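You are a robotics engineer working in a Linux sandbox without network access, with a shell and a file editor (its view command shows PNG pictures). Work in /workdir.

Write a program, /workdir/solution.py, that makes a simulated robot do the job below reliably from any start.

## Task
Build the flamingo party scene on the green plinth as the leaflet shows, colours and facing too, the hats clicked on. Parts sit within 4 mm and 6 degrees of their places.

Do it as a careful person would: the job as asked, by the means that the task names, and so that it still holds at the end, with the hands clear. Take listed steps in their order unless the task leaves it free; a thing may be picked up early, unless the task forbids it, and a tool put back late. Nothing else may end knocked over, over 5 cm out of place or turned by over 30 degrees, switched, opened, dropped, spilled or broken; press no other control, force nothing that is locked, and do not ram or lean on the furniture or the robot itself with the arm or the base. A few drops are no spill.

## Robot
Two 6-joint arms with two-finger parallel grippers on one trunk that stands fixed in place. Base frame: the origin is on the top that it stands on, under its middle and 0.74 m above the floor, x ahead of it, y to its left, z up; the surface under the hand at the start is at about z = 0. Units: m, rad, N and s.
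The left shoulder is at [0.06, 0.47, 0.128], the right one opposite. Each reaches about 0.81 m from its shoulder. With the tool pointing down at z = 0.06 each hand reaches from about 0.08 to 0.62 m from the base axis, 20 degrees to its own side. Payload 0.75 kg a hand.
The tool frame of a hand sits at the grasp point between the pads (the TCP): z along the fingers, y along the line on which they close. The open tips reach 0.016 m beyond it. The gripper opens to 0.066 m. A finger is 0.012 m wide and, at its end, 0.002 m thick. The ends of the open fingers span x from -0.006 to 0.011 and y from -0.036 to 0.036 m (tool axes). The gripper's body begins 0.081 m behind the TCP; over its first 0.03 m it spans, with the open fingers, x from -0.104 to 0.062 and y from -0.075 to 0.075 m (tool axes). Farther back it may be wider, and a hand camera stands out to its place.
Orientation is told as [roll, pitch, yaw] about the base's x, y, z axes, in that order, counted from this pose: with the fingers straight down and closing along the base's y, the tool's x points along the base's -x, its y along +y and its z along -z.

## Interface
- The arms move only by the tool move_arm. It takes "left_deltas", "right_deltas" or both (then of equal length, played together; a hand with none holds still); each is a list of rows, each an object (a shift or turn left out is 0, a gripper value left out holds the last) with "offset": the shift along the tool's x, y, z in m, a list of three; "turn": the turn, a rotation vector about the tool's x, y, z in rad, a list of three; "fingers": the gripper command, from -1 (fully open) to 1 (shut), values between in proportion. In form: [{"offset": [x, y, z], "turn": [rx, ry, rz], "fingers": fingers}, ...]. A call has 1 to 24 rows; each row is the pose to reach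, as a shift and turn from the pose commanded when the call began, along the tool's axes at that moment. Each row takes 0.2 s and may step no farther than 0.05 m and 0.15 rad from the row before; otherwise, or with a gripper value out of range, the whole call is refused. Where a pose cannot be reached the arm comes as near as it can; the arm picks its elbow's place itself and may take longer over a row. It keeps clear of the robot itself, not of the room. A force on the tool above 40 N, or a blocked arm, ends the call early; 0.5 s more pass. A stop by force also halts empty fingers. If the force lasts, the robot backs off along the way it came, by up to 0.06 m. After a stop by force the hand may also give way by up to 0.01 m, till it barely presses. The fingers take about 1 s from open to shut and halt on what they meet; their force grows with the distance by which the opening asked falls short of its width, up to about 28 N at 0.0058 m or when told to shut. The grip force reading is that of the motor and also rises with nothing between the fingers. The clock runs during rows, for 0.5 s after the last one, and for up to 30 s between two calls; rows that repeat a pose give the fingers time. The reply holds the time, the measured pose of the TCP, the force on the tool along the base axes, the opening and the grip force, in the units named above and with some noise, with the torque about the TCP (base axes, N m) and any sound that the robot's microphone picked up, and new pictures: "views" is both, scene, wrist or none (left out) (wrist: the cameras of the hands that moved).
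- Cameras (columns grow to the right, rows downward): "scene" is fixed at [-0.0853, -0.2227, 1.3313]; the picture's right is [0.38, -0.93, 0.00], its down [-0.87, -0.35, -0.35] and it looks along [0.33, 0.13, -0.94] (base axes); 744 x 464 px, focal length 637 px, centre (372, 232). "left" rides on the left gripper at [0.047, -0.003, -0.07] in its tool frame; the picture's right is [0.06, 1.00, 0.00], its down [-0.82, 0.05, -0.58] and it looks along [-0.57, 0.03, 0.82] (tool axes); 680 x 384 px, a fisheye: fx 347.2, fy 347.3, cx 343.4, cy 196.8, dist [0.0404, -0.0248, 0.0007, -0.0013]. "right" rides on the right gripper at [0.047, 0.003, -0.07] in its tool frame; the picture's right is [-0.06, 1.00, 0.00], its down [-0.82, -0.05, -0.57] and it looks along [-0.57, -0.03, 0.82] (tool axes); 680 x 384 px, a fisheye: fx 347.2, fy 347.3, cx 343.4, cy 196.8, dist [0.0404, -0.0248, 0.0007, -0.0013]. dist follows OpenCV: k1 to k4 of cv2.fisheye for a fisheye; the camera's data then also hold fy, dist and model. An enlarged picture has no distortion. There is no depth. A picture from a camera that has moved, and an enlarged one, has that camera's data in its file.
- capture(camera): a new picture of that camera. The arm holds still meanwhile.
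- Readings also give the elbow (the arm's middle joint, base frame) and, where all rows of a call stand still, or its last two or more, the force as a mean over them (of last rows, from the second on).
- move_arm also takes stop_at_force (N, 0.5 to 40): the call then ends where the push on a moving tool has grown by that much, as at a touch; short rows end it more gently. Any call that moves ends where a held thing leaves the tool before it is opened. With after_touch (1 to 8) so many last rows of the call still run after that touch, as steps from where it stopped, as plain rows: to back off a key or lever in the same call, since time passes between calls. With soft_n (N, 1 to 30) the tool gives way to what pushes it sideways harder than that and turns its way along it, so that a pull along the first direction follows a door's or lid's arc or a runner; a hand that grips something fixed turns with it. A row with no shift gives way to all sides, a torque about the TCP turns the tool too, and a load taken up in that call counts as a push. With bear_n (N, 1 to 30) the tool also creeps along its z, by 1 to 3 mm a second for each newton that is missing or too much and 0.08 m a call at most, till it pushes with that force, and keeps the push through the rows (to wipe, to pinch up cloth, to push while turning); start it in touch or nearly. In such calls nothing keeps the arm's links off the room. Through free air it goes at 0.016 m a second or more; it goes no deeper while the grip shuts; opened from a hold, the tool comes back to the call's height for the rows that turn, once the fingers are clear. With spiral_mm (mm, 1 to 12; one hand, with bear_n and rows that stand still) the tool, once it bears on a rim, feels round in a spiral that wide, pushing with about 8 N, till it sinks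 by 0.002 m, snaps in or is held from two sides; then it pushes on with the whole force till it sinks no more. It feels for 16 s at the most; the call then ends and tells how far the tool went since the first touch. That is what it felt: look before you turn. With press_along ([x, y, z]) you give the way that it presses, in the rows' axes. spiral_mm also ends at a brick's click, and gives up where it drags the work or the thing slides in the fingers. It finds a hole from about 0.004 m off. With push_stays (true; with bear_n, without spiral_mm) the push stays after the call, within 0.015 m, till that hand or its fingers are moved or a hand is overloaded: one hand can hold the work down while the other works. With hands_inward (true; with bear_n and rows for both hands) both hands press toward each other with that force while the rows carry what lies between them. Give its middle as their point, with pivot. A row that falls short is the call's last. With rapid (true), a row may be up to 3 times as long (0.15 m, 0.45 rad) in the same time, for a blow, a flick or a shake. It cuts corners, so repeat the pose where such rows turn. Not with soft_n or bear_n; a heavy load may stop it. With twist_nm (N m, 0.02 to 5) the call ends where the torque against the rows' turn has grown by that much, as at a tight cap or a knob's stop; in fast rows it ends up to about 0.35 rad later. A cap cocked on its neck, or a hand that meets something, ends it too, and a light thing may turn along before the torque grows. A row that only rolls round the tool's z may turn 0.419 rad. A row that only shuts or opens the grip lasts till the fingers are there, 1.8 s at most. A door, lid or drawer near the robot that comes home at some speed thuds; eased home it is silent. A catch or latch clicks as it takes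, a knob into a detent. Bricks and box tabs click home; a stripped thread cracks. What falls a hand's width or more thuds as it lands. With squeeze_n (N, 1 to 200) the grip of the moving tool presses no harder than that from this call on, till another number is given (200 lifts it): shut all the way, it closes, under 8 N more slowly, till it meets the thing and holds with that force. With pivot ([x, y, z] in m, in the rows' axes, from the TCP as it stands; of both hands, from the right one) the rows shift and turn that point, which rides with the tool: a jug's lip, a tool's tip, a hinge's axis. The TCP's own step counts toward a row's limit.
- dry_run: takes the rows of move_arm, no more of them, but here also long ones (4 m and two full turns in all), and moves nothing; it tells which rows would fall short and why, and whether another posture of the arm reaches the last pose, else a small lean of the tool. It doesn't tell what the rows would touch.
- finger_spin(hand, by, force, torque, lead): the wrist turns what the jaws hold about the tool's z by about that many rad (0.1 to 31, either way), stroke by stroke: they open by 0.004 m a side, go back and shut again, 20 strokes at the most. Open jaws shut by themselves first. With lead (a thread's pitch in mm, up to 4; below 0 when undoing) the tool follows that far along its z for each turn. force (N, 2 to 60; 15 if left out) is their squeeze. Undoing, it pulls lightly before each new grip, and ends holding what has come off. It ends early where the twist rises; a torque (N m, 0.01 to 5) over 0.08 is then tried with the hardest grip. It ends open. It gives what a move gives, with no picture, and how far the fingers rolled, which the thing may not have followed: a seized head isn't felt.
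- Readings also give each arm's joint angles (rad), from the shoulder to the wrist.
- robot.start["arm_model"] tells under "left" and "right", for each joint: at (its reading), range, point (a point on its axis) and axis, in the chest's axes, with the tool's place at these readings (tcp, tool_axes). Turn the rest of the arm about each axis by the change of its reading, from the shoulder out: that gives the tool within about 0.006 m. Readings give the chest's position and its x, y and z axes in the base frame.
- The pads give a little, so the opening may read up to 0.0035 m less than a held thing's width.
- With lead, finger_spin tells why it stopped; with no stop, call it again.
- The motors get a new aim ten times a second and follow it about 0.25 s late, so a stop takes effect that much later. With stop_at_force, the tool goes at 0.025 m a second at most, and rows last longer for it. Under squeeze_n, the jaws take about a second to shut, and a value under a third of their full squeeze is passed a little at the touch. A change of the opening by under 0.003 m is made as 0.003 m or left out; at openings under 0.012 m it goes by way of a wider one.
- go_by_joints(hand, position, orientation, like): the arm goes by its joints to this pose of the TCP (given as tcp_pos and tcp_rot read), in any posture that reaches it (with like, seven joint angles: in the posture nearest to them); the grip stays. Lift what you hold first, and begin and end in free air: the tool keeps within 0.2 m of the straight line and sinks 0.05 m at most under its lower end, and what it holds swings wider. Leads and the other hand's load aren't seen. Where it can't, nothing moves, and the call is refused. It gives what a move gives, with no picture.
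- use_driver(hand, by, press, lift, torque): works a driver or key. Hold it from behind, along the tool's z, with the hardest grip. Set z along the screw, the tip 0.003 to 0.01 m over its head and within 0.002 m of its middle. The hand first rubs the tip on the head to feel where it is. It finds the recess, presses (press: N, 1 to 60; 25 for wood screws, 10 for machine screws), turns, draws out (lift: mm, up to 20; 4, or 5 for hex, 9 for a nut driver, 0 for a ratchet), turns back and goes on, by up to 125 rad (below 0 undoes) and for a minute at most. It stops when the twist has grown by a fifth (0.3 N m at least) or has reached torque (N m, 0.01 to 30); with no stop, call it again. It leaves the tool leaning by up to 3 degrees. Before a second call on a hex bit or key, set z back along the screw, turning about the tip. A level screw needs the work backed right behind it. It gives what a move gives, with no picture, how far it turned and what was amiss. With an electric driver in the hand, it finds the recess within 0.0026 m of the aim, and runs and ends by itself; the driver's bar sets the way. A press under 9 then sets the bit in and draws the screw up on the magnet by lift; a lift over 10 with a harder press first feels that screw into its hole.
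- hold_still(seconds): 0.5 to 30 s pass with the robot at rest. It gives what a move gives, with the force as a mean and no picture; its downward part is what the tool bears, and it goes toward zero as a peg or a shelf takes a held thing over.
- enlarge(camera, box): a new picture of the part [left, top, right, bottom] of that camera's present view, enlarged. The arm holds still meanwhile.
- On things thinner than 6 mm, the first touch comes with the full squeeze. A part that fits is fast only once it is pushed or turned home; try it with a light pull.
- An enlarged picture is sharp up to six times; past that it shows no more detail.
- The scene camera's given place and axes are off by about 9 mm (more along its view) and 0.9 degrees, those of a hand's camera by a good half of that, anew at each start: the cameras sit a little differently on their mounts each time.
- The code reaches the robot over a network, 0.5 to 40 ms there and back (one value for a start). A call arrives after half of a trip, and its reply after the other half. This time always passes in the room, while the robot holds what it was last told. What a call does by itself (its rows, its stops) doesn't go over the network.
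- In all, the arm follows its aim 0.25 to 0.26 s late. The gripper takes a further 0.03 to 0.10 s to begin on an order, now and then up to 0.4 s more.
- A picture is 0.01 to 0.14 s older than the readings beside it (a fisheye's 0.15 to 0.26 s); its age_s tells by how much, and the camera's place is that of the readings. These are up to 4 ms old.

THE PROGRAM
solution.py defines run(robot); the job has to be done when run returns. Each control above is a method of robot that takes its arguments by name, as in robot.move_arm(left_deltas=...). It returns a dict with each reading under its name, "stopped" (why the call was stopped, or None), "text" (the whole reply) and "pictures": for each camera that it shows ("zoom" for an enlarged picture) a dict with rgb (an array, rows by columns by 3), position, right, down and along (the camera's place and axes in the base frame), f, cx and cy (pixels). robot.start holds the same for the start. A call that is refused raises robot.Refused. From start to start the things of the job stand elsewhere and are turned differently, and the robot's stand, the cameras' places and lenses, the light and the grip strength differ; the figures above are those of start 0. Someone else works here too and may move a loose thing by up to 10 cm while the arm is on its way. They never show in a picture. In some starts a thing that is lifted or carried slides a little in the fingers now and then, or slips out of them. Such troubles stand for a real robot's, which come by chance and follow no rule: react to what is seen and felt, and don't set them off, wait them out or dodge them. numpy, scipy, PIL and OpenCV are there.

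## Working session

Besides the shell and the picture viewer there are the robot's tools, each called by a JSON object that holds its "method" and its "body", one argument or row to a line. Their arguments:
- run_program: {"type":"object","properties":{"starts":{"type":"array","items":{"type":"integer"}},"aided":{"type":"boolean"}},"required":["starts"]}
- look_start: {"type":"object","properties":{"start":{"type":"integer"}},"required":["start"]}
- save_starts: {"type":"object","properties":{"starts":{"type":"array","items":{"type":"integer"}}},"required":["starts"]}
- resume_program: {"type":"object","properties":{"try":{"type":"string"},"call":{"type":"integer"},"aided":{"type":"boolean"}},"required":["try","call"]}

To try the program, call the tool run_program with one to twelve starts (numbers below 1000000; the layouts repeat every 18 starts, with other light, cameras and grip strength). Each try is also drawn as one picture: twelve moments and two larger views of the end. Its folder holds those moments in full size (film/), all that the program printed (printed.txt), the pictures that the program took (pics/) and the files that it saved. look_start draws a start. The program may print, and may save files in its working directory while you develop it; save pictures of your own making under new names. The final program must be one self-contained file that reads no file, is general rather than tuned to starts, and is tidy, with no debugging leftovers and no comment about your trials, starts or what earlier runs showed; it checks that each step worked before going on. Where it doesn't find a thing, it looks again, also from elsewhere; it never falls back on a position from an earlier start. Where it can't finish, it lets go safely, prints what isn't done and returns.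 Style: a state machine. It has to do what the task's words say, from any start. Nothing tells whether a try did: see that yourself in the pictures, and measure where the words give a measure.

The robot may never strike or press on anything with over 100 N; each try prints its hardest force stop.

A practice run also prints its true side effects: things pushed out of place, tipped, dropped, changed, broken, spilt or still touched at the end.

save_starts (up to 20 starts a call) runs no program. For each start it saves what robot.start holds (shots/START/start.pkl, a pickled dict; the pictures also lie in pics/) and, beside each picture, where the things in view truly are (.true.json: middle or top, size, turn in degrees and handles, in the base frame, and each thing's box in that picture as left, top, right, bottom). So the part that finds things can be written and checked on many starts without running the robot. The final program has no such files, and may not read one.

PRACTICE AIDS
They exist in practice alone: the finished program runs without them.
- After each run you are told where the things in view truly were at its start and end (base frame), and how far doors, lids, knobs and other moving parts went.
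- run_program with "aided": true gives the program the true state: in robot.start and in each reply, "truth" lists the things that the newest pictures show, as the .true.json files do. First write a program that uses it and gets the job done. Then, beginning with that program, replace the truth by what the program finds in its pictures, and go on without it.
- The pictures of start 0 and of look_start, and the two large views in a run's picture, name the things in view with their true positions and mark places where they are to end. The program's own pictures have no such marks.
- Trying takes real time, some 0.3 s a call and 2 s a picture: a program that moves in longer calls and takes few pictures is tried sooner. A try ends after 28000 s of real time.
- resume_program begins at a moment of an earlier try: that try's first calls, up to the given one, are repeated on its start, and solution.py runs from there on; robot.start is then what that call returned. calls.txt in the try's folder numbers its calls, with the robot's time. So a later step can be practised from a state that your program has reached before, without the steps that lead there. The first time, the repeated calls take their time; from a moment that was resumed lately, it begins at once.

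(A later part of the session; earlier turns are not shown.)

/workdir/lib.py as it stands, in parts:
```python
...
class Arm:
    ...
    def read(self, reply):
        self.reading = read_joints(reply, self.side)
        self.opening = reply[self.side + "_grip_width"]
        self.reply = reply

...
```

{"method": "run_program", "body": {
  "starts": [115,116,117,118,119,120,121,122,123,124,125,126]
}}

```text
start 115: the program ran to its end; ended at 1358 s after 748 calls; force stops 0; side effects: none; picture: runs/046_start115/film.png
truly, at the start (base frame, m): flamingo figure middle [0.427, 0.23, 0.067], turned -90.0 degrees; flamingo figure middle [0.427, 0.15, 0.061], turned -90.0 degrees; balloon bunch middle [0.377, 0.23, 0.03], turned -90.0 degrees; balloon bunch middle [0.377, 0.15, 0.03], turned -90.0 degrees; balloon bunch middle [0.327, 0.19, 0.03], turned -90.0 degrees; backdrop middle [0.477, 0.19, 0.091], turned -90.0 degrees; tall balloon middle [0.426, -0.346, 0.065], turned -90.0 degrees; tall balloon middle [0.468, -0.224, 0.065], turned -90.0 degrees; short balloon middle [0.501, -0.381, 0.009], turned -33.0 degrees; short balloon middle [0.344, -0.387, 0.007], turned 91.0 degrees; tall balloon middle [0.466, -0.304, 0.065], turned -90.0 degrees; tall balloon middle [0.427, -0.264, 0.065], turned -90.0 degrees; short balloon middle [0.48, -0.147, 0.013], turned 33.0 degrees; short balloon middle [0.426, 0.025, 0.013], turned -13.0 degrees; toy present middle [0.209, -0.384, 0.014], turned -31.0 degrees; toy present middle [0.181, -0.223, 0.008], turned 93.0 degrees
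truly, at the end (base frame, m): flamingo figure middle [0.324, -0.009, 0.071], turned -90.0 degrees; flamingo figure middle [0.324, -0.079, 0.065], turned 90.0 degrees; balloon bunch middle [0.266, 0.017, 0.034], turned -90.0 degrees; balloon bunch middle [0.295, -0.045, 0.034], turned -90.0 degrees; balloon bunch middle [0.266, -0.107, 0.034], turned -90.0 degrees; backdrop middle [0.358, -0.045, 0.095], turned -90.0 degrees; tall balloon middle [0.358, 0.038, 0.068], turned -57.0 degrees; tall balloon middle [0.332, 0.065, 0.069], turned -91.0 degrees; short balloon middle [0.31, 0.037, 0.049], turned -165.0 degrees; short balloon middle [0.286, 0.065, 0.049], turned 105.0 degrees; tall balloon middle [0.354, -0.129, 0.069], turned -75.0 degrees; tall balloon middle [0.335, -0.154, 0.069], turned -61.0 degrees; short balloon middle [0.31, -0.128, 0.049], turned -156.0 degrees; short balloon middle [0.288, -0.154, 0.049], turned 105.0 degrees; toy present middle [0.266, -0.028, 0.026], turned 0.0 degrees; toy present middle [0.266, -0.061, 0.026], turned -90.0 degrees
The scene is built.

start 116: the program ran to its end; ended at 1454 s after 808 calls; force stops 0; side effects: none; picture: runs/046_start116/film.png
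truly, at the start (base frame, m): flamingo figure middle [0.427, 0.23, 0.067], turned -90.0 degrees; flamingo figure middle [0.427, 0.15, 0.061], turned -90.0 degrees; balloon bunch middle [0.377, 0.23, 0.03], turned -90.0 degrees; balloon bunch middle [0.377, 0.15, 0.03], turned -90.0 degrees; balloon bunch middle [0.327, 0.19, 0.03], turned -90.0 degrees; backdrop middle [0.477, 0.19, 0.091], turned -90.0 degrees; tall balloon middle [0.427, -0.346, 0.065], turned -90.0 degrees; tall balloon middle [0.468, -0.223, 0.065], turned -90.0 degrees; short balloon middle [0.301, -0.271, 0.013], turned 14.0 degrees; short balloon middle [0.322, -0.372, 0.011], turned -114.0 degrees; tall balloon middle [0.466, -0.304, 0.065], turned -90.0 degrees; tall balloon middle [0.428, -0.264, 0.065], turned -90.0 degrees; short balloon middle [0.466, 0.063, 0.013], turned -49.0 degrees; short balloon middle [0.466, -0.026, 0.013], turned 45.0 degrees; toy present middle [0.183, -0.381, 0.008], turned -31.0 degrees; toy present middle [0.17, -0.225, 0.014], turned -123.0 degrees
truly, at the end (base frame, m): flamingo figure middle [0.321, -0.008, 0.071], turned -90.0 degrees; flamingo figure middle [0.323, -0.078, 0.065], turned 90.0 degrees; balloon bunch middle [0.265, 0.018, 0.034], turned -90.0 degrees; balloon bunch middle [0.294, -0.044, 0.034], turned -90.0 degrees; balloon bunch middle [0.265, -0.106, 0.034], turned -90.0 degrees; backdrop middle [0.357, -0.044, 0.095], turned -90.0 degrees; tall balloon middle [0.353, 0.04, 0.069], turned -99.0 degrees; tall balloon middle [0.331, 0.068, 0.069], turned -30.0 degrees; short balloon middle [0.309, 0.039, 0.049], turned -166.0 degrees; short balloon middle [0.284, 0.066, 0.049], turned 118.0 degrees; tall balloon middle [0.355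, -0.132, 0.069], turned -74.0 degrees; tall balloon middle [0.331, -0.156, 0.069], turned -75.0 degrees; short balloon middle [0.31, -0.127, 0.049], turned -154.0 degrees; short balloon middle [0.287, -0.156, 0.049], turned 93.0 degrees; toy present middle [0.265, -0.028, 0.026], turned 179.0 degrees; toy present middle [0.265, -0.062, 0.026], turned -90.0 degrees
The scene is built.

start 117: the program ran to its end; ended at 1455 s after 818 calls; force stops 0; side effects: none; picture: runs/046_start117/film.png
truly, at the start (base frame, m): flamingo figure middle [0.427, 0.23, 0.067], turned -90.0 degrees; flamingo figure middle [0.427, 0.15, 0.061], turned -90.0 degrees; balloon bunch middle [0.377, 0.23, 0.03], turned -90.0 degrees; balloon bunch middle [0.377, 0.15, 0.03], turned -90.0 degrees; balloon bunch middle [0.327, 0.19, 0.03], turned -90.0 degrees; backdrop middle [0.477, 0.19, 0.091], turned -90.0 degrees; tall balloon middle [0.427, -0.346, 0.065], turned -90.0 degrees; tall balloon middle [0.468, -0.223, 0.065], turned -90.0 degrees; short balloon middle [0.321, -0.365, 0.012], turned -134.0 degrees; short balloon middle [0.52, -0.365, 0.011], turned -155.0 degrees; tall balloon middle [0.466, -0.304, 0.065], turned -90.0 degrees; tall balloon middle [0.428, -0.264, 0.065], turned -90.0 degrees; short balloon middle [0.499, 0.007, 0.011], turned 82.0 degrees; short balloon middle [0.432, -0.137, 0.013], turned 35.0 degrees; toy present middle [0.229, -0.414, 0.014], turned 161.0 degrees; toy present middle [0.216, -0.181, 0.02], turned 28.0 degrees
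truly, at the end (base frame, m): flamingo figure middle [0.321, -0.008, 0.071], turned -90.0 degrees; flamingo figure middle [0.324, -0.078, 0.065], turned 90.0 degrees; balloon bunch middle [0.266, 0.018, 0.034], turned -91.0 degrees; balloon bunch middle [0.294, -0.044, 0.034], turned -90.0 degrees; balloon bunch middle [0.266, -0.106, 0.034], turned -90.0 degrees; backdrop middle [0.356, -0.044, 0.095], turned -90.0 degrees; tall balloon middle [0.356, 0.043, 0.069], turned -59.0 degrees; tall balloon middle [0.332, 0.07, 0.069], turned 0.0 degrees; short balloon middle [0.311, 0.039, 0.049], turned 116.0 degrees; short balloon middle [0.285, 0.065, 0.049], turned 102.0 degrees; tall balloon middle [0.355, -0.132, 0.069], turned -75.0 degrees; tall balloon middle [0.334, -0.159, 0.069], turned -75.0 degrees; short balloon middle [0.309, -0.125, 0.049], turned -39.0 degrees; short balloon middle [0.286, -0.156, 0.049], turned 101.0 degrees; toy present middle [0.265, -0.027, 0.026], turned -90.0 degrees; toy present middle [0.265, -0.062, 0.026], turned 90.0 degrees
The scene is built.

start 118: the program ran to its end; ended at 1376 s after 740 calls; force stops 0; side effects: none; picture: runs/046_start118/film.png
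truly, at the start (base frame, m): flamingo figure middle [0.427, 0.23, 0.067], turned -90.0 degrees; flamingo figure middle [0.427, 0.15, 0.061], turned -90.0 degrees; balloon bunch middle [0.377, 0.23, 0.03], turned -90.0 degrees; balloon bunch middle [0.377, 0.15, 0.03], turned -90.0 degrees; balloon bunch middle [0.327, 0.19, 0.03], turned -90.0 degrees; backdrop middle [0.477, 0.19, 0.091], turned -90.0 degrees; tall balloon middle [0.426, -0.346, 0.065], turned -90.0 degrees; tall balloon middle [0.468, -0.224, 0.065], turned -90.0 degrees; short balloon middle [0.507, -0.32, 0.012], turned -159.0 degrees; short balloon middle [0.308, -0.369, 0.009], turned 25.0 degrees; tall balloon middle [0.466, -0.304, 0.065], turned -90.0 degrees; tall balloon middle [0.427, -0.264, 0.065], turned -90.0 degrees; short balloon middle [0.461, -0.157, 0.013], turned 80.0 degrees; short balloon middle [0.477, 0.069, 0.013], turned -137.0 degrees; toy present middle [0.253, -0.363, 0.02], turned 104.0 degrees; toy present middle [0.24, -0.27, 0.02], turned -49.0 degrees
truly, at the end (base frame, m): flamingo figure middle [0.321, -0.009, 0.071], turned -90.0 degrees; flamingo figure middle [0.322, -0.079, 0.065], turned 90.0 degrees; balloon bunch middle [0.266, 0.017, 0.034], turned -90.0 degrees; balloon bunch middle [0.294, -0.046, 0.034], turned -91.0 degrees; balloon bunch middle [0.266, -0.107, 0.034], turned -90.0 degrees; backdrop middle [0.36, -0.045, 0.095], turned -90.0 degrees; tall balloon middle [0.357, 0.038, 0.069], turned -29.0 degrees; tall balloon middle [0.336, 0.065, 0.068], turned -1.0 degrees; short balloon middle [0.309, 0.036, 0.049], turned 168.0 degrees; short balloon middle [0.286, 0.065, 0.049], turned 155.0 degrees; tall balloon middle [0.353, -0.13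, 0.069], turned -75.0 degrees; tall balloon middle [0.334, -0.159, 0.069], turned -59.0 degrees; short balloon middle [0.309, -0.128, 0.049], turned 73.0 degrees; short balloon middle [0.286, -0.155, 0.049], turned 106.0 degrees; toy present middle [0.266, -0.027, 0.026], turned -180.0 degrees; toy present middle [0.266, -0.062, 0.026], turned -1.0 degrees
The scene is built.

start 119: the program ran to its end; ended at 1382 s after 752 calls; force stops 0; side effects: none; picture: runs/046_start119/film.png
truly, at the start (base frame, m): flamingo figure middle [0.427, 0.23, 0.067], turned -90.0 degrees; flamingo figure middle [0.427, 0.15, 0.061], turned -90.0 degrees; balloon bunch middle [0.377, 0.23, 0.03], turned -90.0 degrees; balloon bunch middle [0.377, 0.15, 0.03], turned -90.0 degrees; balloon bunch middle [0.327, 0.19, 0.03], turned -90.0 degrees; backdrop middle [0.477, 0.19, 0.091], turned -90.0 degrees; tall balloon middle [0.426, -0.346, 0.065], turned -90.0 degrees; tall balloon middle [0.468, -0.224, 0.065], turned -90.0 degrees; short balloon middle [0.382, -0.305, 0.045], turned -90.0 degrees; short balloon middle [0.486, -0.413, 0.007], turned 83.0 degrees; tall balloon middle [0.466, -0.304, 0.065], turned -90.0 degrees; tall balloon middle [0.427, -0.264, 0.065], turned -90.0 degrees; short balloon middle [0.455, -0.122, 0.013], turned 49.0 degrees; short balloon middle [0.335, -0.205, 0.024], turned 84.0 degrees; toy present middle [0.226, -0.327, 0.02], turned 25.0 degrees; toy present middle [0.229, -0.204, 0.02], turned 37.0 degrees
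truly, at the end (base frame, m): flamingo figure middle [0.327, -0.008, 0.071], turned -90.0 degrees; flamingo figure middle [0.324, -0.078, 0.065], turned 90.0 degrees; balloon bunch middle [0.266, 0.018, 0.034], turned -90.0 degrees; balloon bunch middle [0.294, -0.045, 0.034], turned -90.0 degrees; balloon bunch middle [0.266, -0.106, 0.034], turned -90.0 degrees; backdrop middle [0.358, -0.044, 0.095], turned -90.0 degrees; tall balloon middle [0.357, 0.038, 0.069], turned -60.0 degrees; tall balloon middle [0.334, 0.064, 0.069], turned -15.0 degrees; short balloon middle [0.311, 0.039, 0.049], turned -61.0 degrees; short balloon middle [0.286, 0.065, 0.049], turned -119.0 degrees; tall balloon middle [0.353, -0.13, 0.069], turned -75.0 degrees; tall balloon middle [0.336, -0.157, 0.069], turned -61.0 degrees; short balloon middle [0.311, -0.128, 0.049], turned 153.0 degrees; short balloon middle [0.286, -0.154, 0.049], turned -104.0 degrees; toy present middle [0.266, -0.027, 0.026], turned 0.0 degrees; toy present middle [0.266, -0.061, 0.026], turned 89.0 degrees
The scene is built.

start 120: the program ran to its end; ended at 1375 s after 753 calls; force stops 0; side effects: none; picture: runs/046_start120/film.png
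truly, at the start (base frame, m): flamingo figure middle [0.427, 0.23, 0.067], turned -90.0 degrees; flamingo figure middle [0.427, 0.15, 0.061], turned -90.0 degrees; balloon bunch middle [0.377, 0.23, 0.03], turned -90.0 degrees; balloon bunch middle [0.377, 0.15, 0.03], turned -90.0 degrees; balloon bunch middle [0.327, 0.19, 0.03], turned -90.0 degrees; backdrop middle [0.477, 0.19, 0.091], turned -90.0 degrees; tall balloon middle [0.427, -0.346, 0.065], turned -90.0 degrees; tall balloon middle [0.468, -0.223, 0.065], turned -90.0 degrees; short balloon middle [0.349, -0.408, 0.007], turned -101.0 degrees; short balloon middle [0.508, -0.355, 0.009], turned 134.0 degrees; tall balloon middle [0.466, -0.304, 0.065], turned -90.0 degrees; tall balloon middle [0.428, -0.264, 0.065], turned -90.0 degrees; short balloon middle [0.428, -0.124, 0.013], turned 74.0 degrees; short balloon middle [0.518, -0.152, 0.01], turned -30.0 degrees; toy present middle [0.276, -0.279, 0.02], turned 69.0 degrees; toy present middle [0.164, -0.18, 0.014], turned -20.0 degrees
truly, at the end (base frame, m): flamingo figure middle [0.324, -0.007, 0.071], turned -90.0 degrees; flamingo figure middle [0.324, -0.078, 0.065], turned 90.0 degrees; balloon bunch middle [0.266, 0.018, 0.034], turned -90.0 degrees; balloon bunch middle [0.294, -0.043, 0.034], turned -90.0 degrees; balloon bunch middle [0.266, -0.106, 0.034], turned -90.0 degrees; backdrop middle [0.358, -0.043, 0.095], turned -90.0 degrees; tall balloon middle [0.356, 0.039, 0.069], turned -59.0 degrees; tall balloon middle [0.334, 0.071, 0.069], turned -15.0 degrees; short balloon middle [0.31, 0.038, 0.049], turned 1.0 degrees; short balloon middle [0.286, 0.067, 0.049], turned 75.0 degrees; tall balloon middle [0.355, -0.132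, 0.069], turned -75.0 degrees; tall balloon middle [0.336, -0.156, 0.069], turned -74.0 degrees; short balloon middle [0.31, -0.124, 0.049], turned 85.0 degrees; short balloon middle [0.285, -0.153, 0.049], turned -108.0 degrees; toy present middle [0.266, -0.026, 0.026], turned 90.0 degrees; toy present middle [0.265, -0.061, 0.026], turned 0.0 degrees
The scene is built.

start 121: the program ran to its end; ended at 1427 s after 781 calls; force stops 0; side effects: none; picture: runs/046_start121/film.png
truly, at the start (base frame, m): flamingo figure middle [0.377, 0.23, 0.067], turned -90.0 degrees; flamingo figure middle [0.377, 0.15, 0.061], turned -90.0 degrees; balloon bunch middle [0.327, 0.23, 0.03], turned -90.0 degrees; balloon bunch middle [0.327, 0.15, 0.03], turned -90.0 degrees; balloon bunch middle [0.277, 0.19, 0.03], turned -90.0 degrees; backdrop middle [0.427, 0.19, 0.091], turned -90.0 degrees; tall balloon middle [0.376, -0.346, 0.065], turned -90.0 degrees; tall balloon middle [0.418, -0.224, 0.065], turned -90.0 degrees; short balloon middle [0.332, -0.305, 0.045], turned -90.0 degrees; short balloon middle [0.313, -0.289, 0.029], turned -162.0 degrees; tall balloon middle [0.416, -0.304, 0.065], turned -90.0 degrees; tall balloon middle [0.377, -0.264, 0.065], turned -90.0 degrees; short balloon middle [0.45, -0.175, 0.011], turned -111.0 degrees; short balloon middle [0.428, -0.121, 0.013], turned 28.0 degrees; toy present middle [0.243, -0.452, 0.014], turned 163.0 degrees; toy present middle [0.176, -0.073, 0.02], turned 19.0 degrees
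truly, at the end (base frame, m): flamingo figure middle [0.274, -0.009, 0.071], turned -90.0 degrees; flamingo figure middle [0.274, -0.079, 0.065], turned 90.0 degrees; balloon bunch middle [0.216, 0.017, 0.034], turned -90.0 degrees; balloon bunch middle [0.244, -0.044, 0.034], turned -90.0 degrees; balloon bunch middle [0.216, -0.106, 0.034], turned -90.0 degrees; backdrop middle [0.31, -0.045, 0.095], turned -90.0 degrees; tall balloon middle [0.306, 0.037, 0.069], turned -14.0 degrees; tall balloon middle [0.287, 0.067, 0.069], turned -16.0 degrees; short balloon middle [0.262, 0.039, 0.049], turned -45.0 degrees; short balloon middle [0.236, 0.066, 0.049], turned -138.0 degrees; tall balloon middle [0.308, -0.129, 0.069], turned -60.0 degrees; tall balloon middle [0.286, -0.159, 0.068], turned -88.0 degrees; short balloon middle [0.26, -0.126, 0.049], turned 52.0 degrees; short balloon middle [0.236, -0.155, 0.049], turned 65.0 degrees; toy present middle [0.216, -0.028, 0.026], turned -90.0 degrees; toy present middle [0.216, -0.062, 0.026], turned -1.0 degrees
The scene is built.

start 122: the program ran to its end; ended at 1297 s after 700 calls; force stops 0; side effects: none; picture: runs/046_start122/film.png
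truly, at the start (base frame, m): flamingo figure middle [0.427, 0.23, 0.067], turned -90.0 degrees; flamingo figure middle [0.427, 0.15, 0.061], turned -90.0 degrees; balloon bunch middle [0.377, 0.23, 0.03], turned -90.0 degrees; balloon bunch middle [0.377, 0.15, 0.03], turned -90.0 degrees; balloon bunch middle [0.327, 0.19, 0.03], turned -90.0 degrees; backdrop middle [0.477, 0.19, 0.091], turned -90.0 degrees; tall balloon middle [0.427, -0.346, 0.065], turned -90.0 degrees; tall balloon middle [0.467, -0.224, 0.065], turned -90.0 degrees; short balloon middle [0.326, -0.307, 0.025], turned -59.0 degrees; short balloon middle [0.504, -0.286, 0.013], turned 11.0 degrees; tall balloon middle [0.466, -0.304, 0.065], turned -90.0 degrees; tall balloon middle [0.428, -0.264, 0.065], turned -90.0 degrees; short balloon middle [0.47, -0.073, 0.013], turned 83.0 degrees; short balloon middle [0.425, 0.034, 0.013], turned -116.0 degrees; toy present middle [0.278, -0.361, 0.02], turned 76.0 degrees; toy present middle [0.213, 0.09, 0.02], turned -105.0 degrees
truly, at the end (base frame, m): flamingo figure middle [0.324, -0.008, 0.071], turned -90.0 degrees; flamingo figure middle [0.326, -0.078, 0.065], turned 90.0 degrees; balloon bunch middle [0.266, 0.018, 0.034], turned -91.0 degrees; balloon bunch middle [0.294, -0.044, 0.034], turned -90.0 degrees; balloon bunch middle [0.266, -0.106, 0.034], turned -90.0 degrees; backdrop middle [0.36, -0.044, 0.095], turned -90.0 degrees; tall balloon middle [0.356, 0.038, 0.069], turned -58.0 degrees; tall balloon middle [0.335, 0.07, 0.069], turned -16.0 degrees; short balloon middle [0.31, 0.037, 0.049], turned 5.0 degrees; short balloon middle [0.286, 0.065, 0.049], turned 123.0 degrees; tall balloon middle [0.353, -0.129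, 0.069], turned -75.0 degrees; tall balloon middle [0.334, -0.154, 0.069], turned -75.0 degrees; short balloon middle [0.31, -0.128, 0.049], turned 86.0 degrees; short balloon middle [0.286, -0.155, 0.049], turned 70.0 degrees; toy present middle [0.266, -0.027, 0.026], turned -180.0 degrees; toy present middle [0.266, -0.061, 0.026], turned -91.0 degrees
The scene is built.

start 123: the program ran to its end; ended at 1313 s after 724 calls; force stops 0; side effects: none; picture: runs/046_start123/film.png
truly, at the start (base frame, m): flamingo figure middle [0.427, 0.23, 0.067], turned -90.0 degrees; flamingo figure middle [0.427, 0.15, 0.061], turned -90.0 degrees; balloon bunch middle [0.377, 0.23, 0.03], turned -90.0 degrees; balloon bunch middle [0.377, 0.15, 0.03], turned -90.0 degrees; balloon bunch middle [0.327, 0.19, 0.03], turned -90.0 degrees; backdrop middle [0.477, 0.19, 0.091], turned -90.0 degrees; tall balloon middle [0.426, -0.346, 0.065], turned -90.0 degrees; tall balloon middle [0.468, -0.224, 0.065], turned -90.0 degrees; short balloon middle [0.382, -0.305, 0.045], turned -90.0 degrees; short balloon middle [0.302, -0.252, 0.013], turned -15.0 degrees; tall balloon middle [0.466, -0.304, 0.065], turned -90.0 degrees; tall balloon middle [0.427, -0.264, 0.065], turned -90.0 degrees; short balloon middle [0.495, -0.174, 0.013], turned 16.0 degrees; short balloon middle [0.386, -0.167, 0.013], turned -55.0 degrees; toy present middle [0.214, -0.4, 0.014], turned -102.0 degrees; toy present middle [0.113, -0.17, 0.014], turned -135.0 degrees
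truly, at the end (base frame, m): flamingo figure middle [0.323, -0.009, 0.071], turned -90.0 degrees; flamingo figure middle [0.324, -0.079, 0.065], turned 91.0 degrees; balloon bunch middle [0.265, 0.017, 0.034], turned -90.0 degrees; balloon bunch middle [0.293, -0.045, 0.034], turned -90.0 degrees; balloon bunch middle [0.265, -0.107, 0.034], turned -90.0 degrees; backdrop middle [0.358, -0.045, 0.095], turned -90.0 degrees; tall balloon middle [0.353, 0.041, 0.069], turned -59.0 degrees; tall balloon middle [0.334, 0.065, 0.069], turned -3.0 degrees; short balloon middle [0.308, 0.036, 0.049], turned -61.0 degrees; short balloon middle [0.286, 0.064, 0.049], turned 102.0 degrees; tall balloon middle [0.355, -0.133, 0.069], turned -75.0 degrees; tall balloon middle [0.333, -0.16, 0.069], turned -75.0 degrees; short balloon middle [0.309, -0.127, 0.049], turned -158.0 degrees; short balloon middle [0.284, -0.155, 0.049], turned -90.0 degrees; toy present middle [0.265, -0.028, 0.026], turned 0.0 degrees; toy present middle [0.265, -0.063, 0.026], turned -90.0 degrees
The scene is built.

start 124: the program ran to its end; ended at 1284 s after 703 calls; force stops 0; side effects: none; picture: runs/046_start124/film.png
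truly, at the start (base frame, m): flamingo figure middle [0.377, 0.23, 0.067], turned -90.0 degrees; flamingo figure middle [0.377, 0.15, 0.061], turned -90.0 degrees; balloon bunch middle [0.327, 0.23, 0.03], turned -90.0 degrees; balloon bunch middle [0.327, 0.15, 0.03], turned -90.0 degrees; balloon bunch middle [0.277, 0.19, 0.03], turned -90.0 degrees; backdrop middle [0.427, 0.19, 0.091], turned -90.0 degrees; tall balloon middle [0.377, -0.346, 0.065], turned -90.0 degrees; tall balloon middle [0.417, -0.224, 0.065], turned -90.0 degrees; short balloon middle [0.459, -0.391, 0.007], turned 160.0 degrees; short balloon middle [0.31, -0.308, 0.029], turned 162.0 degrees; tall balloon middle [0.416, -0.304, 0.065], turned -90.0 degrees; tall balloon middle [0.378, -0.264, 0.065], turned -90.0 degrees; short balloon middle [0.393, -0.191, 0.013], turned -44.0 degrees; short balloon middle [0.404, -0.138, 0.013], turned 146.0 degrees; toy present middle [0.232, -0.303, 0.02], turned 158.0 degrees; toy present middle [0.178, -0.227, 0.02], turned 115.0 degrees
truly, at the end (base frame, m): flamingo figure middle [0.271, -0.008, 0.071], turned -91.0 degrees; flamingo figure middle [0.271, -0.079, 0.065], turned 89.0 degrees; balloon bunch middle [0.214, 0.018, 0.034], turned -91.0 degrees; balloon bunch middle [0.241, -0.044, 0.034], turned -91.0 degrees; balloon bunch middle [0.212, -0.105, 0.034], turned -90.0 degrees; backdrop middle [0.307, -0.044, 0.095], turned -91.0 degrees; tall balloon middle [0.304, 0.037, 0.069], turned -76.0 degrees; tall balloon middle [0.283, 0.07, 0.069], turned -15.0 degrees; short balloon middle [0.258, 0.038, 0.049], turned -64.0 degrees; short balloon middle [0.233, 0.065, 0.049], turned 42.0 degrees; tall balloon middle [0.302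, -0.127, 0.069], turned -62.0 degrees; tall balloon middle [0.278, -0.156, 0.069], turned -63.0 degrees; short balloon middle [0.256, -0.126, 0.049], turned 34.0 degrees; short balloon middle [0.23, -0.154, 0.049], turned 76.0 degrees; toy present middle [0.213, -0.027, 0.026], turned 180.0 degrees; toy present middle [0.213, -0.061, 0.026], turned 179.0 degrees
The scene is built.

start 125: the program ran to its end; ended at 1276 s after 698 calls; force stops 0; side effects: none; picture: runs/046_start125/film.png
truly, at the start (base frame, m): flamingo figure middle [0.427, 0.23, 0.067], turned -90.0 degrees; flamingo figure middle [0.427, 0.15, 0.061], turned -90.0 degrees; balloon bunch middle [0.377, 0.23, 0.03], turned -90.0 degrees; balloon bunch middle [0.377, 0.15, 0.03], turned -90.0 degrees; balloon bunch middle [0.327, 0.19, 0.03], turned -90.0 degrees; backdrop middle [0.477, 0.19, 0.091], turned -90.0 degrees; tall balloon middle [0.426, -0.346, 0.065], turned -90.0 degrees; tall balloon middle [0.468, -0.224, 0.065], turned -90.0 degrees; short balloon middle [0.351, -0.383, 0.009], turned -71.0 degrees; short balloon middle [0.306, -0.283, 0.013], turned 170.0 degrees; tall balloon middle [0.466, -0.304, 0.065], turned -90.0 degrees; tall balloon middle [0.427, -0.264, 0.065], turned -90.0 degrees; short balloon middle [0.458, 0.03, 0.013], turned -55.0 degrees; short balloon middle [0.382, -0.225, 0.045], turned -90.0 degrees; toy present middle [0.297, -0.402, 0.014], turned -49.0 degrees; toy present middle [0.145, -0.176, 0.014], turned -111.0 degrees
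truly, at the end (base frame, m): flamingo figure middle [0.323, -0.009, 0.071], turned -90.0 degrees; flamingo figure middle [0.323, -0.079, 0.065], turned 90.0 degrees; balloon bunch middle [0.265, 0.017, 0.034], turned -91.0 degrees; balloon bunch middle [0.293, -0.045, 0.034], turned -91.0 degrees; balloon bunch middle [0.265, -0.107, 0.034], turned -90.0 degrees; backdrop middle [0.355, -0.045, 0.095], turned -90.0 degrees; tall balloon middle [0.355, 0.037, 0.069], turned -103.0 degrees; tall balloon middle [0.333, 0.064, 0.069], turned -28.0 degrees; short balloon middle [0.309, 0.037, 0.049], turned -152.0 degrees; short balloon middle [0.284, 0.067, 0.049], turned 75.0 degrees; tall balloon middle [0.352, -0.131, 0.069], turned -76.0 degrees; tall balloon middle [0.333, -0.16, 0.069], turned -69.0 degrees; short balloon middle [0.311, -0.129, 0.049], turned 77.0 degrees; short balloon middle [0.285, -0.155, 0.049], turned -89.0 degrees; toy present middle [0.265, -0.028, 0.026], turned 0.0 degrees; toy present middle [0.265, -0.062, 0.026], turned -91.0 degrees
The scene is built.

start 126: the program ran to its end; ended at 1577 s after 876 calls; force stops 0; side effects: none; picture: runs/046_start126/film.png
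truly, at the start (base frame, m): flamingo figure middle [0.427, 0.23, 0.067], turned -90.0 degrees; flamingo figure middle [0.427, 0.15, 0.061], turned -90.0 degrees; balloon bunch middle [0.377, 0.23, 0.03], turned -90.0 degrees; balloon bunch middle [0.377, 0.15, 0.03], turned -90.0 degrees; balloon bunch middle [0.327, 0.19, 0.03], turned -90.0 degrees; backdrop middle [0.477, 0.19, 0.091], turned -90.0 degrees; tall balloon middle [0.426, -0.346, 0.065], turned -90.0 degrees; tall balloon middle [0.467, -0.224, 0.065], turned -90.0 degrees; short balloon middle [0.394, -0.36, 0.026], turned -59.0 degrees; short balloon middle [0.484, -0.373, 0.011], turned 122.0 degrees; tall balloon middle [0.466, -0.304, 0.065], turned -90.0 degrees; tall balloon middle [0.427, -0.264, 0.065], turned -90.0 degrees; short balloon middle [0.315, -0.21, 0.013], turned 158.0 degrees; short balloon middle [0.433, -0.148, 0.013], turned -61.0 degrees; toy present middle [0.239, -0.387, 0.014], turned 92.0 degrees; toy present middle [0.234, -0.215, 0.02], turned 71.0 degrees
truly, at the end (base frame, m): flamingo figure middle [0.323, -0.009, 0.071], turned -90.0 degrees; flamingo figure middle [0.323, -0.079, 0.065], turned 90.0 degrees; balloon bunch middle [0.265, 0.017, 0.034], turned -90.0 degrees; balloon bunch middle [0.294, -0.045, 0.034], turned -90.0 degrees; balloon bunch middle [0.266, -0.107, 0.034], turned -90.0 degrees; backdrop middle [0.355, -0.045, 0.095], turned -90.0 degrees; tall balloon middle [0.358, 0.042, 0.068], turned -58.0 degrees; tall balloon middle [0.33, 0.067, 0.069], turned -138.0 degrees; short balloon middle [0.309, 0.037, 0.049], turned -43.0 degrees; short balloon middle [0.287, 0.063, 0.049], turned 105.0 degrees; tall balloon middle [0.356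, -0.133, 0.069], turned -75.0 degrees; tall balloon middle [0.334, -0.16, 0.069], turned -75.0 degrees; short balloon middle [0.31, -0.127, 0.049], turned 27.0 degrees; short balloon middle [0.285, -0.157, 0.049], turned 106.0 degrees; toy present middle [0.265, -0.028, 0.026], turned -180.0 degrees; toy present middle [0.266, -0.062, 0.026], turned 90.0 degrees
The scene is built.
```

```bash
cd /workdir && cmp solution.py bak/solution_034_final.py && echo "solution = 034 final" && cat meas.py && cat fin.py && cat tz.py && ls runs/046_start115 && cat runs/046_start*/printed.txt
```

```text
solution = 034 final
import numpy as np
from scipy.optimize import least_squares
# end truth of run 039: order pinkF, orangeF, bunchY, bunchP, bunchV, backdrop, tallV, tallY, shortP, shortO, tallO, tallP, shortY, shortV, presT, presB
D={103:[267,-22,270,-93,212,5,239,-58,209,-119,304,-59,302,28,281,50,256,22,233,51,298,-147,273,-171,254,-142,228,-168,211,-40,210,-74],
104:[321,-10,320,-80,263,16,291,-45,262,-107,357,-46,351,39,332,63,306,34,282,63,355,-131,326,-158,306,-129,280,-156,263,-28,263,-62],
105:[326,-8,324,-78,266,18,294,-44,266,-106,355,-44,356,43,335,65,308,37,286,66,356,-132,337,-156,311,-127,285,-153,266,-28,265,-62],
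106:[269,-10,274,-80,214,16,241,-46,213,-108,303,-46,305,36,282,63,257,34,234,62,301,-131,278,-159,257,-128,233,-156,214,-29,214,-63],
107:[322,-9,322,-79,264,18,292,-45,264,-106,357,-45,355,42,334,69,308,37,283,67,354,-133,332,-160,306,-129,284,-155,264,-28,264,-62],
108:[322,-9,322,-80,264,17,292,-45,264,-107,356,-45,354,37,330,64,310,35,285,63,354,-134,335,-157,306,-129,282,-157,264,-28,264,-63],
109:[321,-8,323,-78,265,18,293,-45,265,-106,355,-44,357,38,331,70,309,36,284,64,356,-132,330,-157,309,-128,283,-156,264,-28,265,-62],
110:[323,-9,321,-79,265,18,293,-45,265,-106,357,-45,352,40,336,69,309,37,285,65,354,-133,332,-160,310,-129,283,-156,264,-28,265,-62],
111:[320,-10,322,-80,265,16,292,-45,264,-107,358,-46,354,41,330,68,309,35,283,63,353,-134,329,-158,306,-126,285,-154,264,-29,263,-63],
112:[320,-9,324,-79,265,18,292,-45,264,-106,359,-45,356,37,330,67,309,36,285,65,351,-130,332,-159,308,-127,282,-154,264,-28,264,-62],
113:[324,-9,322,-79,266,17,294,-45,266,-107,358,-45,356,38,334,64,310,37,285,67,356,-127,337,-157,309,-128,286,-155,265,-28,266,-62],
114:[323,-10,323,-79,266,17,293,-45,265,-107,356,-45,355,42,334,69,311,35,285,64,352,-130,331,-158,309,-126,285,-155,265,-29,266,-62]}
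N='pinkF orangeF bunchY bunchP bunchV backdrop tallV tallY shortP shortO tallO tallP shortY shortV presT presB'.split()
S=np.array([[12,36],[12,-34],[-46,62],[-18,0],[-46,-62],[46,0],[44,85],[22,112],[-2,82],[-26,110],[44,-85],[22,-112],[-2,-82],[-26,-110],[-46,17],[-46,-17]],float)
ref=[2,3,4,14,15]
print('    ',' '.join('%11s'%n for n in N))
for s,v in D.items():
    P=np.array(v,float).reshape(-1,2)
    def loc(x):
        c,sn=np.cos(x[2]),np.sin(x[2]);return (P-x[:2])@np.array([[c,-sn],[sn,c]])-S
    def res(x):
        e=loc(x);return np.r_[e[ref].ravel(),e[[0,1,5],1],.25*e[6:14].ravel()]
    x=least_squares(res,[300,-45,0]).x;e=loc(x)
    print(s,' '.join('%5.1f,%5.1f'%tuple(a) for a in e),'max %.1f'%np.linalg.norm(e,axis=1).max(),N[np.linalg.norm(e,axis=1).argmax()])
"""fin.py RUN: the inspection pictures of each try -> viz/fin_K.png"""
import sys,glob,os,cv2,numpy as np,json
run=int(sys.argv[1]);ds=sorted(glob.glob('/workdir/runs/%03d_start*'%run))
rows=[]
for d in ds:
    fs=sorted(glob.glob(d+'/pics/*_zoom.png'),key=lambda f:int(os.path.basename(f).split('_')[0]))[-4:]
    ims=[]
    for f in fs:
        im=cv2.imread(f);j=json.load(open(f[:-4]+'.json'))
        if j['down'][2]>0: im=im[::-1,::-1]
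        s=470/max(im.shape[:2]);im=cv2.resize(im,None,fx=s,fy=s,interpolation=cv2.INTER_AREA)
        im=np.ascontiguousarray(np.pad(im,((0,470-im.shape[0]),(0,470-im.shape[1]),(0,0))));cv2.putText(im,d.split('start')[1]+' '+os.path.basename(f)[:-9],(4,18),0,.6,(0,0,255),2);ims.append(im)
    rows.append(np.hstack(ims))
for k in range(0,len(rows),3): cv2.imwrite('/workdir/viz/fin_%d.png'%(k//3),np.vstack(rows[k:k+3]))
"""tz.py RUN START [cols] [w]: all pictures after the survey, small -> viz/z_START.png"""
import sys,glob,os,cv2,numpy as np,json
run,s=map(int,sys.argv[1:3]);cols=int(sys.argv[3]) if len(sys.argv)>3 else 14;w=int(sys.argv[4]) if len(sys.argv)>4 else 140
d='/workdir/runs/%03d_start%d'%(run,s)
fs=sorted(glob.glob(d+'/pics/*.png'),key=lambda f:int(os.path.basename(f).split('_')[0]))
fs=fs[[i for i,f in enumerate(fs) if 'zoom' in f][0]:]
ims=[]
for f in fs:
    im=cv2.imread(f);j=json.load(open(f[:-4]+'.json'))
    if j['down'][2]>0: im=im[::-1,::-1]
    k=w/max(im.shape[:2]);im=cv2.resize(im,None,fx=k,fy=k,interpolation=cv2.INTER_AREA)[:w,:w]
    im=np.ascontiguousarray(np.pad(im,((0,w-im.shape[0]),(0,w-im.shape[1]),(0,0))));cv2.putText(im,os.path.basename(f).split('_')[0],(2,12),0,.45,(0,0,255),1);ims.append(im)
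while len(ims)%cols: ims.append(ims[0]*0)
cv2.imwrite('/workdir/viz/z_%d.png'%s,np.vstack([np.hstack(ims[i:i+cols]) for i in range(0,len(ims),cols)]))
calls.txt
film
film.png
pics
printed.txt
solution.py
The scene is built.
The scene is built.
The scene is built.
The scene is built.
The scene is built.
The scene is built.
The scene is built.
The scene is built.
The scene is built.
The scene is built.
The scene is built.
The scene is built.
```

```bash
cd /workdir && python3 - <<'E'
import re
s=open('meas.py').read()
D='''D={115:[324,-9,324,-79,266,17,295,-45,266,-107,358,-45,358,38,332,65,310,37,286,65,354,-129,335,-154,310,-128,288,-154,266,-28,266,-61],
116:[321,-8,323,-78,265,18,294,-44,265,-106,357,-44,353,40,331,68,309,39,284,66,355,-132,331,-156,310,-127,287,-156,265,-28,265,-62],
117:[321,-8,324,-78,266,18,294,-44,266,-106,356,-44,356,43,332,70,311,39,285,65,355,-132,334,-159,309,-125,286,-156,265,-27,265,-62],
118:[321,-9,322,-79,266,17,294,-46,266,-107,360,-45,357,38,336,65,309,36,286,65,353,-130,334,-159,309,-128,286,-155,266,-27,266,-62],
119:[327,-8,324,-78,266,18,294,-45,266,-106,358,-44,357,38,334,64,311,39,286,65,353,-130,336,-157,311,-128,286,-154,266,-27,266,-61],
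120:[324,-7,324,-78,266,18,294,-43,266,-106,358,-43,356,39,334,71,310,38,286,67,355,-132,336,-156,310,-124,285,-153,266,-26,265,-61],
121:[274,-9,274,-79,216,17,244,-44,216,-106,310,-45,306,37,287,67,262,39,236,66,308,-129,286,-159,260,-126,236,-155,216,-28,216,-62],
122:[324,-8,326,-78,266,18,294,-44,266,-106,360,-44,356,38,335,70,310,37,286,65,353,-129,334,-154,310,-128,286,-155,266,-27,266,-61],
123:[323,-9,324,-79,265,17,293,-45,265,-107,358,-45,353,41,334,65,308,36,286,64,355,-133,333,-160,309,-127,284,-155,265,-28,265,-63],
124:[271,-8,271,-79,214,18,241,-44,212,-105,307,-44,304,37,283,70,258,38,233,65,302,-127,278,-156,256,-126,230,-154,213,-27,213,-61],
125:[323,-9,323,-79,265,17,293,-45,265,-107,355,-45,355,37,333,64,309,37,284,67,352,-131,333,-160,311,-129,285,-155,265,-28,265,-62],
126:[323,-9,323,-79,265,17,294,-45,266,-107,355,-45,358,42,330,67,309,37,287,63,356,-133,334,-160,310,-127,285,-157,265,-28,266,-62]}
'''
s=re.sub(r'D=\{.*?\}\n',D,s,flags=re.S)
open('meas46.py','w').write(s)
E
python3 meas46.py; python3 fin.py 46; ls viz/fin_*
```

```text
           pinkF     orangeF      bunchY      bunchP      bunchV    backdrop       tallV       tallY      shortP      shortO       tallO       tallP      shortY      shortV       presT       presB
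115  -0.2, -0.1  -0.2, -0.1  -0.2, -0.1   0.8, -0.1  -0.1, -0.1  -0.2, -0.1   1.7, -2.1  -2.3, -2.1  -0.3, -0.1  -0.3, -0.1  -2.1,  0.9   0.9,  2.9  -0.1, -1.1   1.9,  0.9  -0.2, -0.1  -0.2,  0.9 max 3.1 tallY
116  -2.0,  0.2  -0.3,  0.2   0.1,  0.4   0.9,  0.3  -0.4,  0.4  -0.1,  0.1  -1.8, -0.9  -1.7,  0.1   0.2,  1.2  -0.7,  0.3  -0.5, -2.9  -2.6,  0.1   0.6, -0.8   1.4, -1.7  -0.1, -0.6  -0.2, -0.6 max 3.0 tallO
117  -2.5,  0.1   0.4,  0.1   0.5,  0.2   0.4,  0.1   0.3,  0.2  -1.6,  0.1   0.5,  2.1  -1.4,  2.1   1.5,  1.1  -0.4, -0.8  -0.7, -2.9   0.2, -2.9  -0.7,  1.1   0.2, -1.8  -0.6,  0.2  -0.6, -0.8 max 3.0 tallO
118  -3.1,  0.1  -1.9,  0.1  -0.2, -0.1   0.0, -1.0   0.2, -0.1   2.0,  0.3   0.7, -1.7   1.6, -1.8  -1.3, -0.9  -0.4,  0.0  -2.7,  0.3   0.4, -1.8  -0.7, -0.9   0.4,  0.0  -0.0,  0.9   0.1, -0.1 max 3.1 pinkF
119   2.9,  0.2   0.0,  0.2  -0.1,  0.2  -0.0, -0.8   0.1,  0.2  -0.0,  0.3   0.9, -2.7  -0.2, -3.8   0.9,  1.2  -0.2, -0.8  -2.9, -0.7   2.1, -0.8   1.1, -1.8   0.1,  0.2  -0.0,  0.2  -0.0,  0.2 max 3.8 tallY
120   0.2,  0.5   0.1, -0.5   0.3, -0.4   0.2,  0.5   0.1, -0.4   0.2,  0.4   0.3, -2.6   0.3,  2.5   0.3, -0.5   0.3,  0.5  -0.9, -3.6   2.0, -0.5   0.1,  1.5  -1.0,  0.5   0.2,  0.6  -0.8, -0.4 max 3.7 tallO
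121  -0.2, -0.2  -0.0, -0.2  -0.2, -0.3  -0.1,  0.8   0.0,  0.7   1.9, -0.1  -0.3, -3.1   2.6, -0.1   1.7,  1.8  -0.3,  0.7   2.1,  0.9   2.2, -2.1   0.1,  0.8   0.1, -0.3  -0.1, -0.3  -0.1, -0.3 max 3.1 tallV
122  -0.0,  0.1   2.1,  0.1  -0.0, -0.0   0.0,  0.0   0.1, -0.0   2.0,  0.1  -0.1, -2.9   0.9,  2.1  -0.1, -1.0  -0.1, -1.0  -2.9,  0.1   0.1,  2.1   0.1, -2.0   0.1, -1.0   0.0, -0.0   0.0, -0.0 max 2.9 tallV
123   0.0,  0.2   1.0,  0.2   0.0,  0.2   0.0,  0.2   0.0,  0.2   1.0,  0.2  -1.9,  1.2   1.1, -1.8  -1.0, -0.8   1.1, -0.8  -0.0, -2.8  -0.0, -2.8  -0.0,  0.2  -1.0,  0.2   0.0,  0.2   0.0, -0.8 max 2.8 tallO
124  -0.4,  0.3   0.4, -0.7   0.3, -0.3   0.0, -0.0  -0.3,  0.6   2.0,  0.7   0.1, -3.3   0.7,  2.4   0.1,  0.2  -1.2, -1.1  -0.0,  2.7  -1.7,  0.4  -0.0,  0.1  -1.7, -0.1  -0.1, -0.3   0.2, -0.3 max 3.3 tallV
125  -0.0,  0.1   0.1,  0.1  -0.1,  0.0   0.0,  0.1   0.1,  0.0  -2.0,  0.2  -0.1, -2.8  -0.1, -2.9  -0.1,  0.1  -1.1,  2.1  -2.9, -0.9   0.2, -2.9   2.1, -1.9   0.2,  0.1  -0.0,  0.0   0.0,  0.0 max 3.0 tallO
126  -0.5, -0.0  -0.7, -0.0  -0.4,  0.2   0.4,  0.1   0.2,  0.2  -2.6, -0.1   2.7,  1.8  -3.2, -0.1  -0.3,  0.0   1.8, -1.9   0.1, -3.2  -0.0, -3.1   0.1,  0.0  -1.0, -1.9  -0.5,  0.2   0.3,  0.2 max 3.3 tallV
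viz/fin_0.png
viz/fin_1.png
viz/fin_2.png
viz/fin_3.png
```

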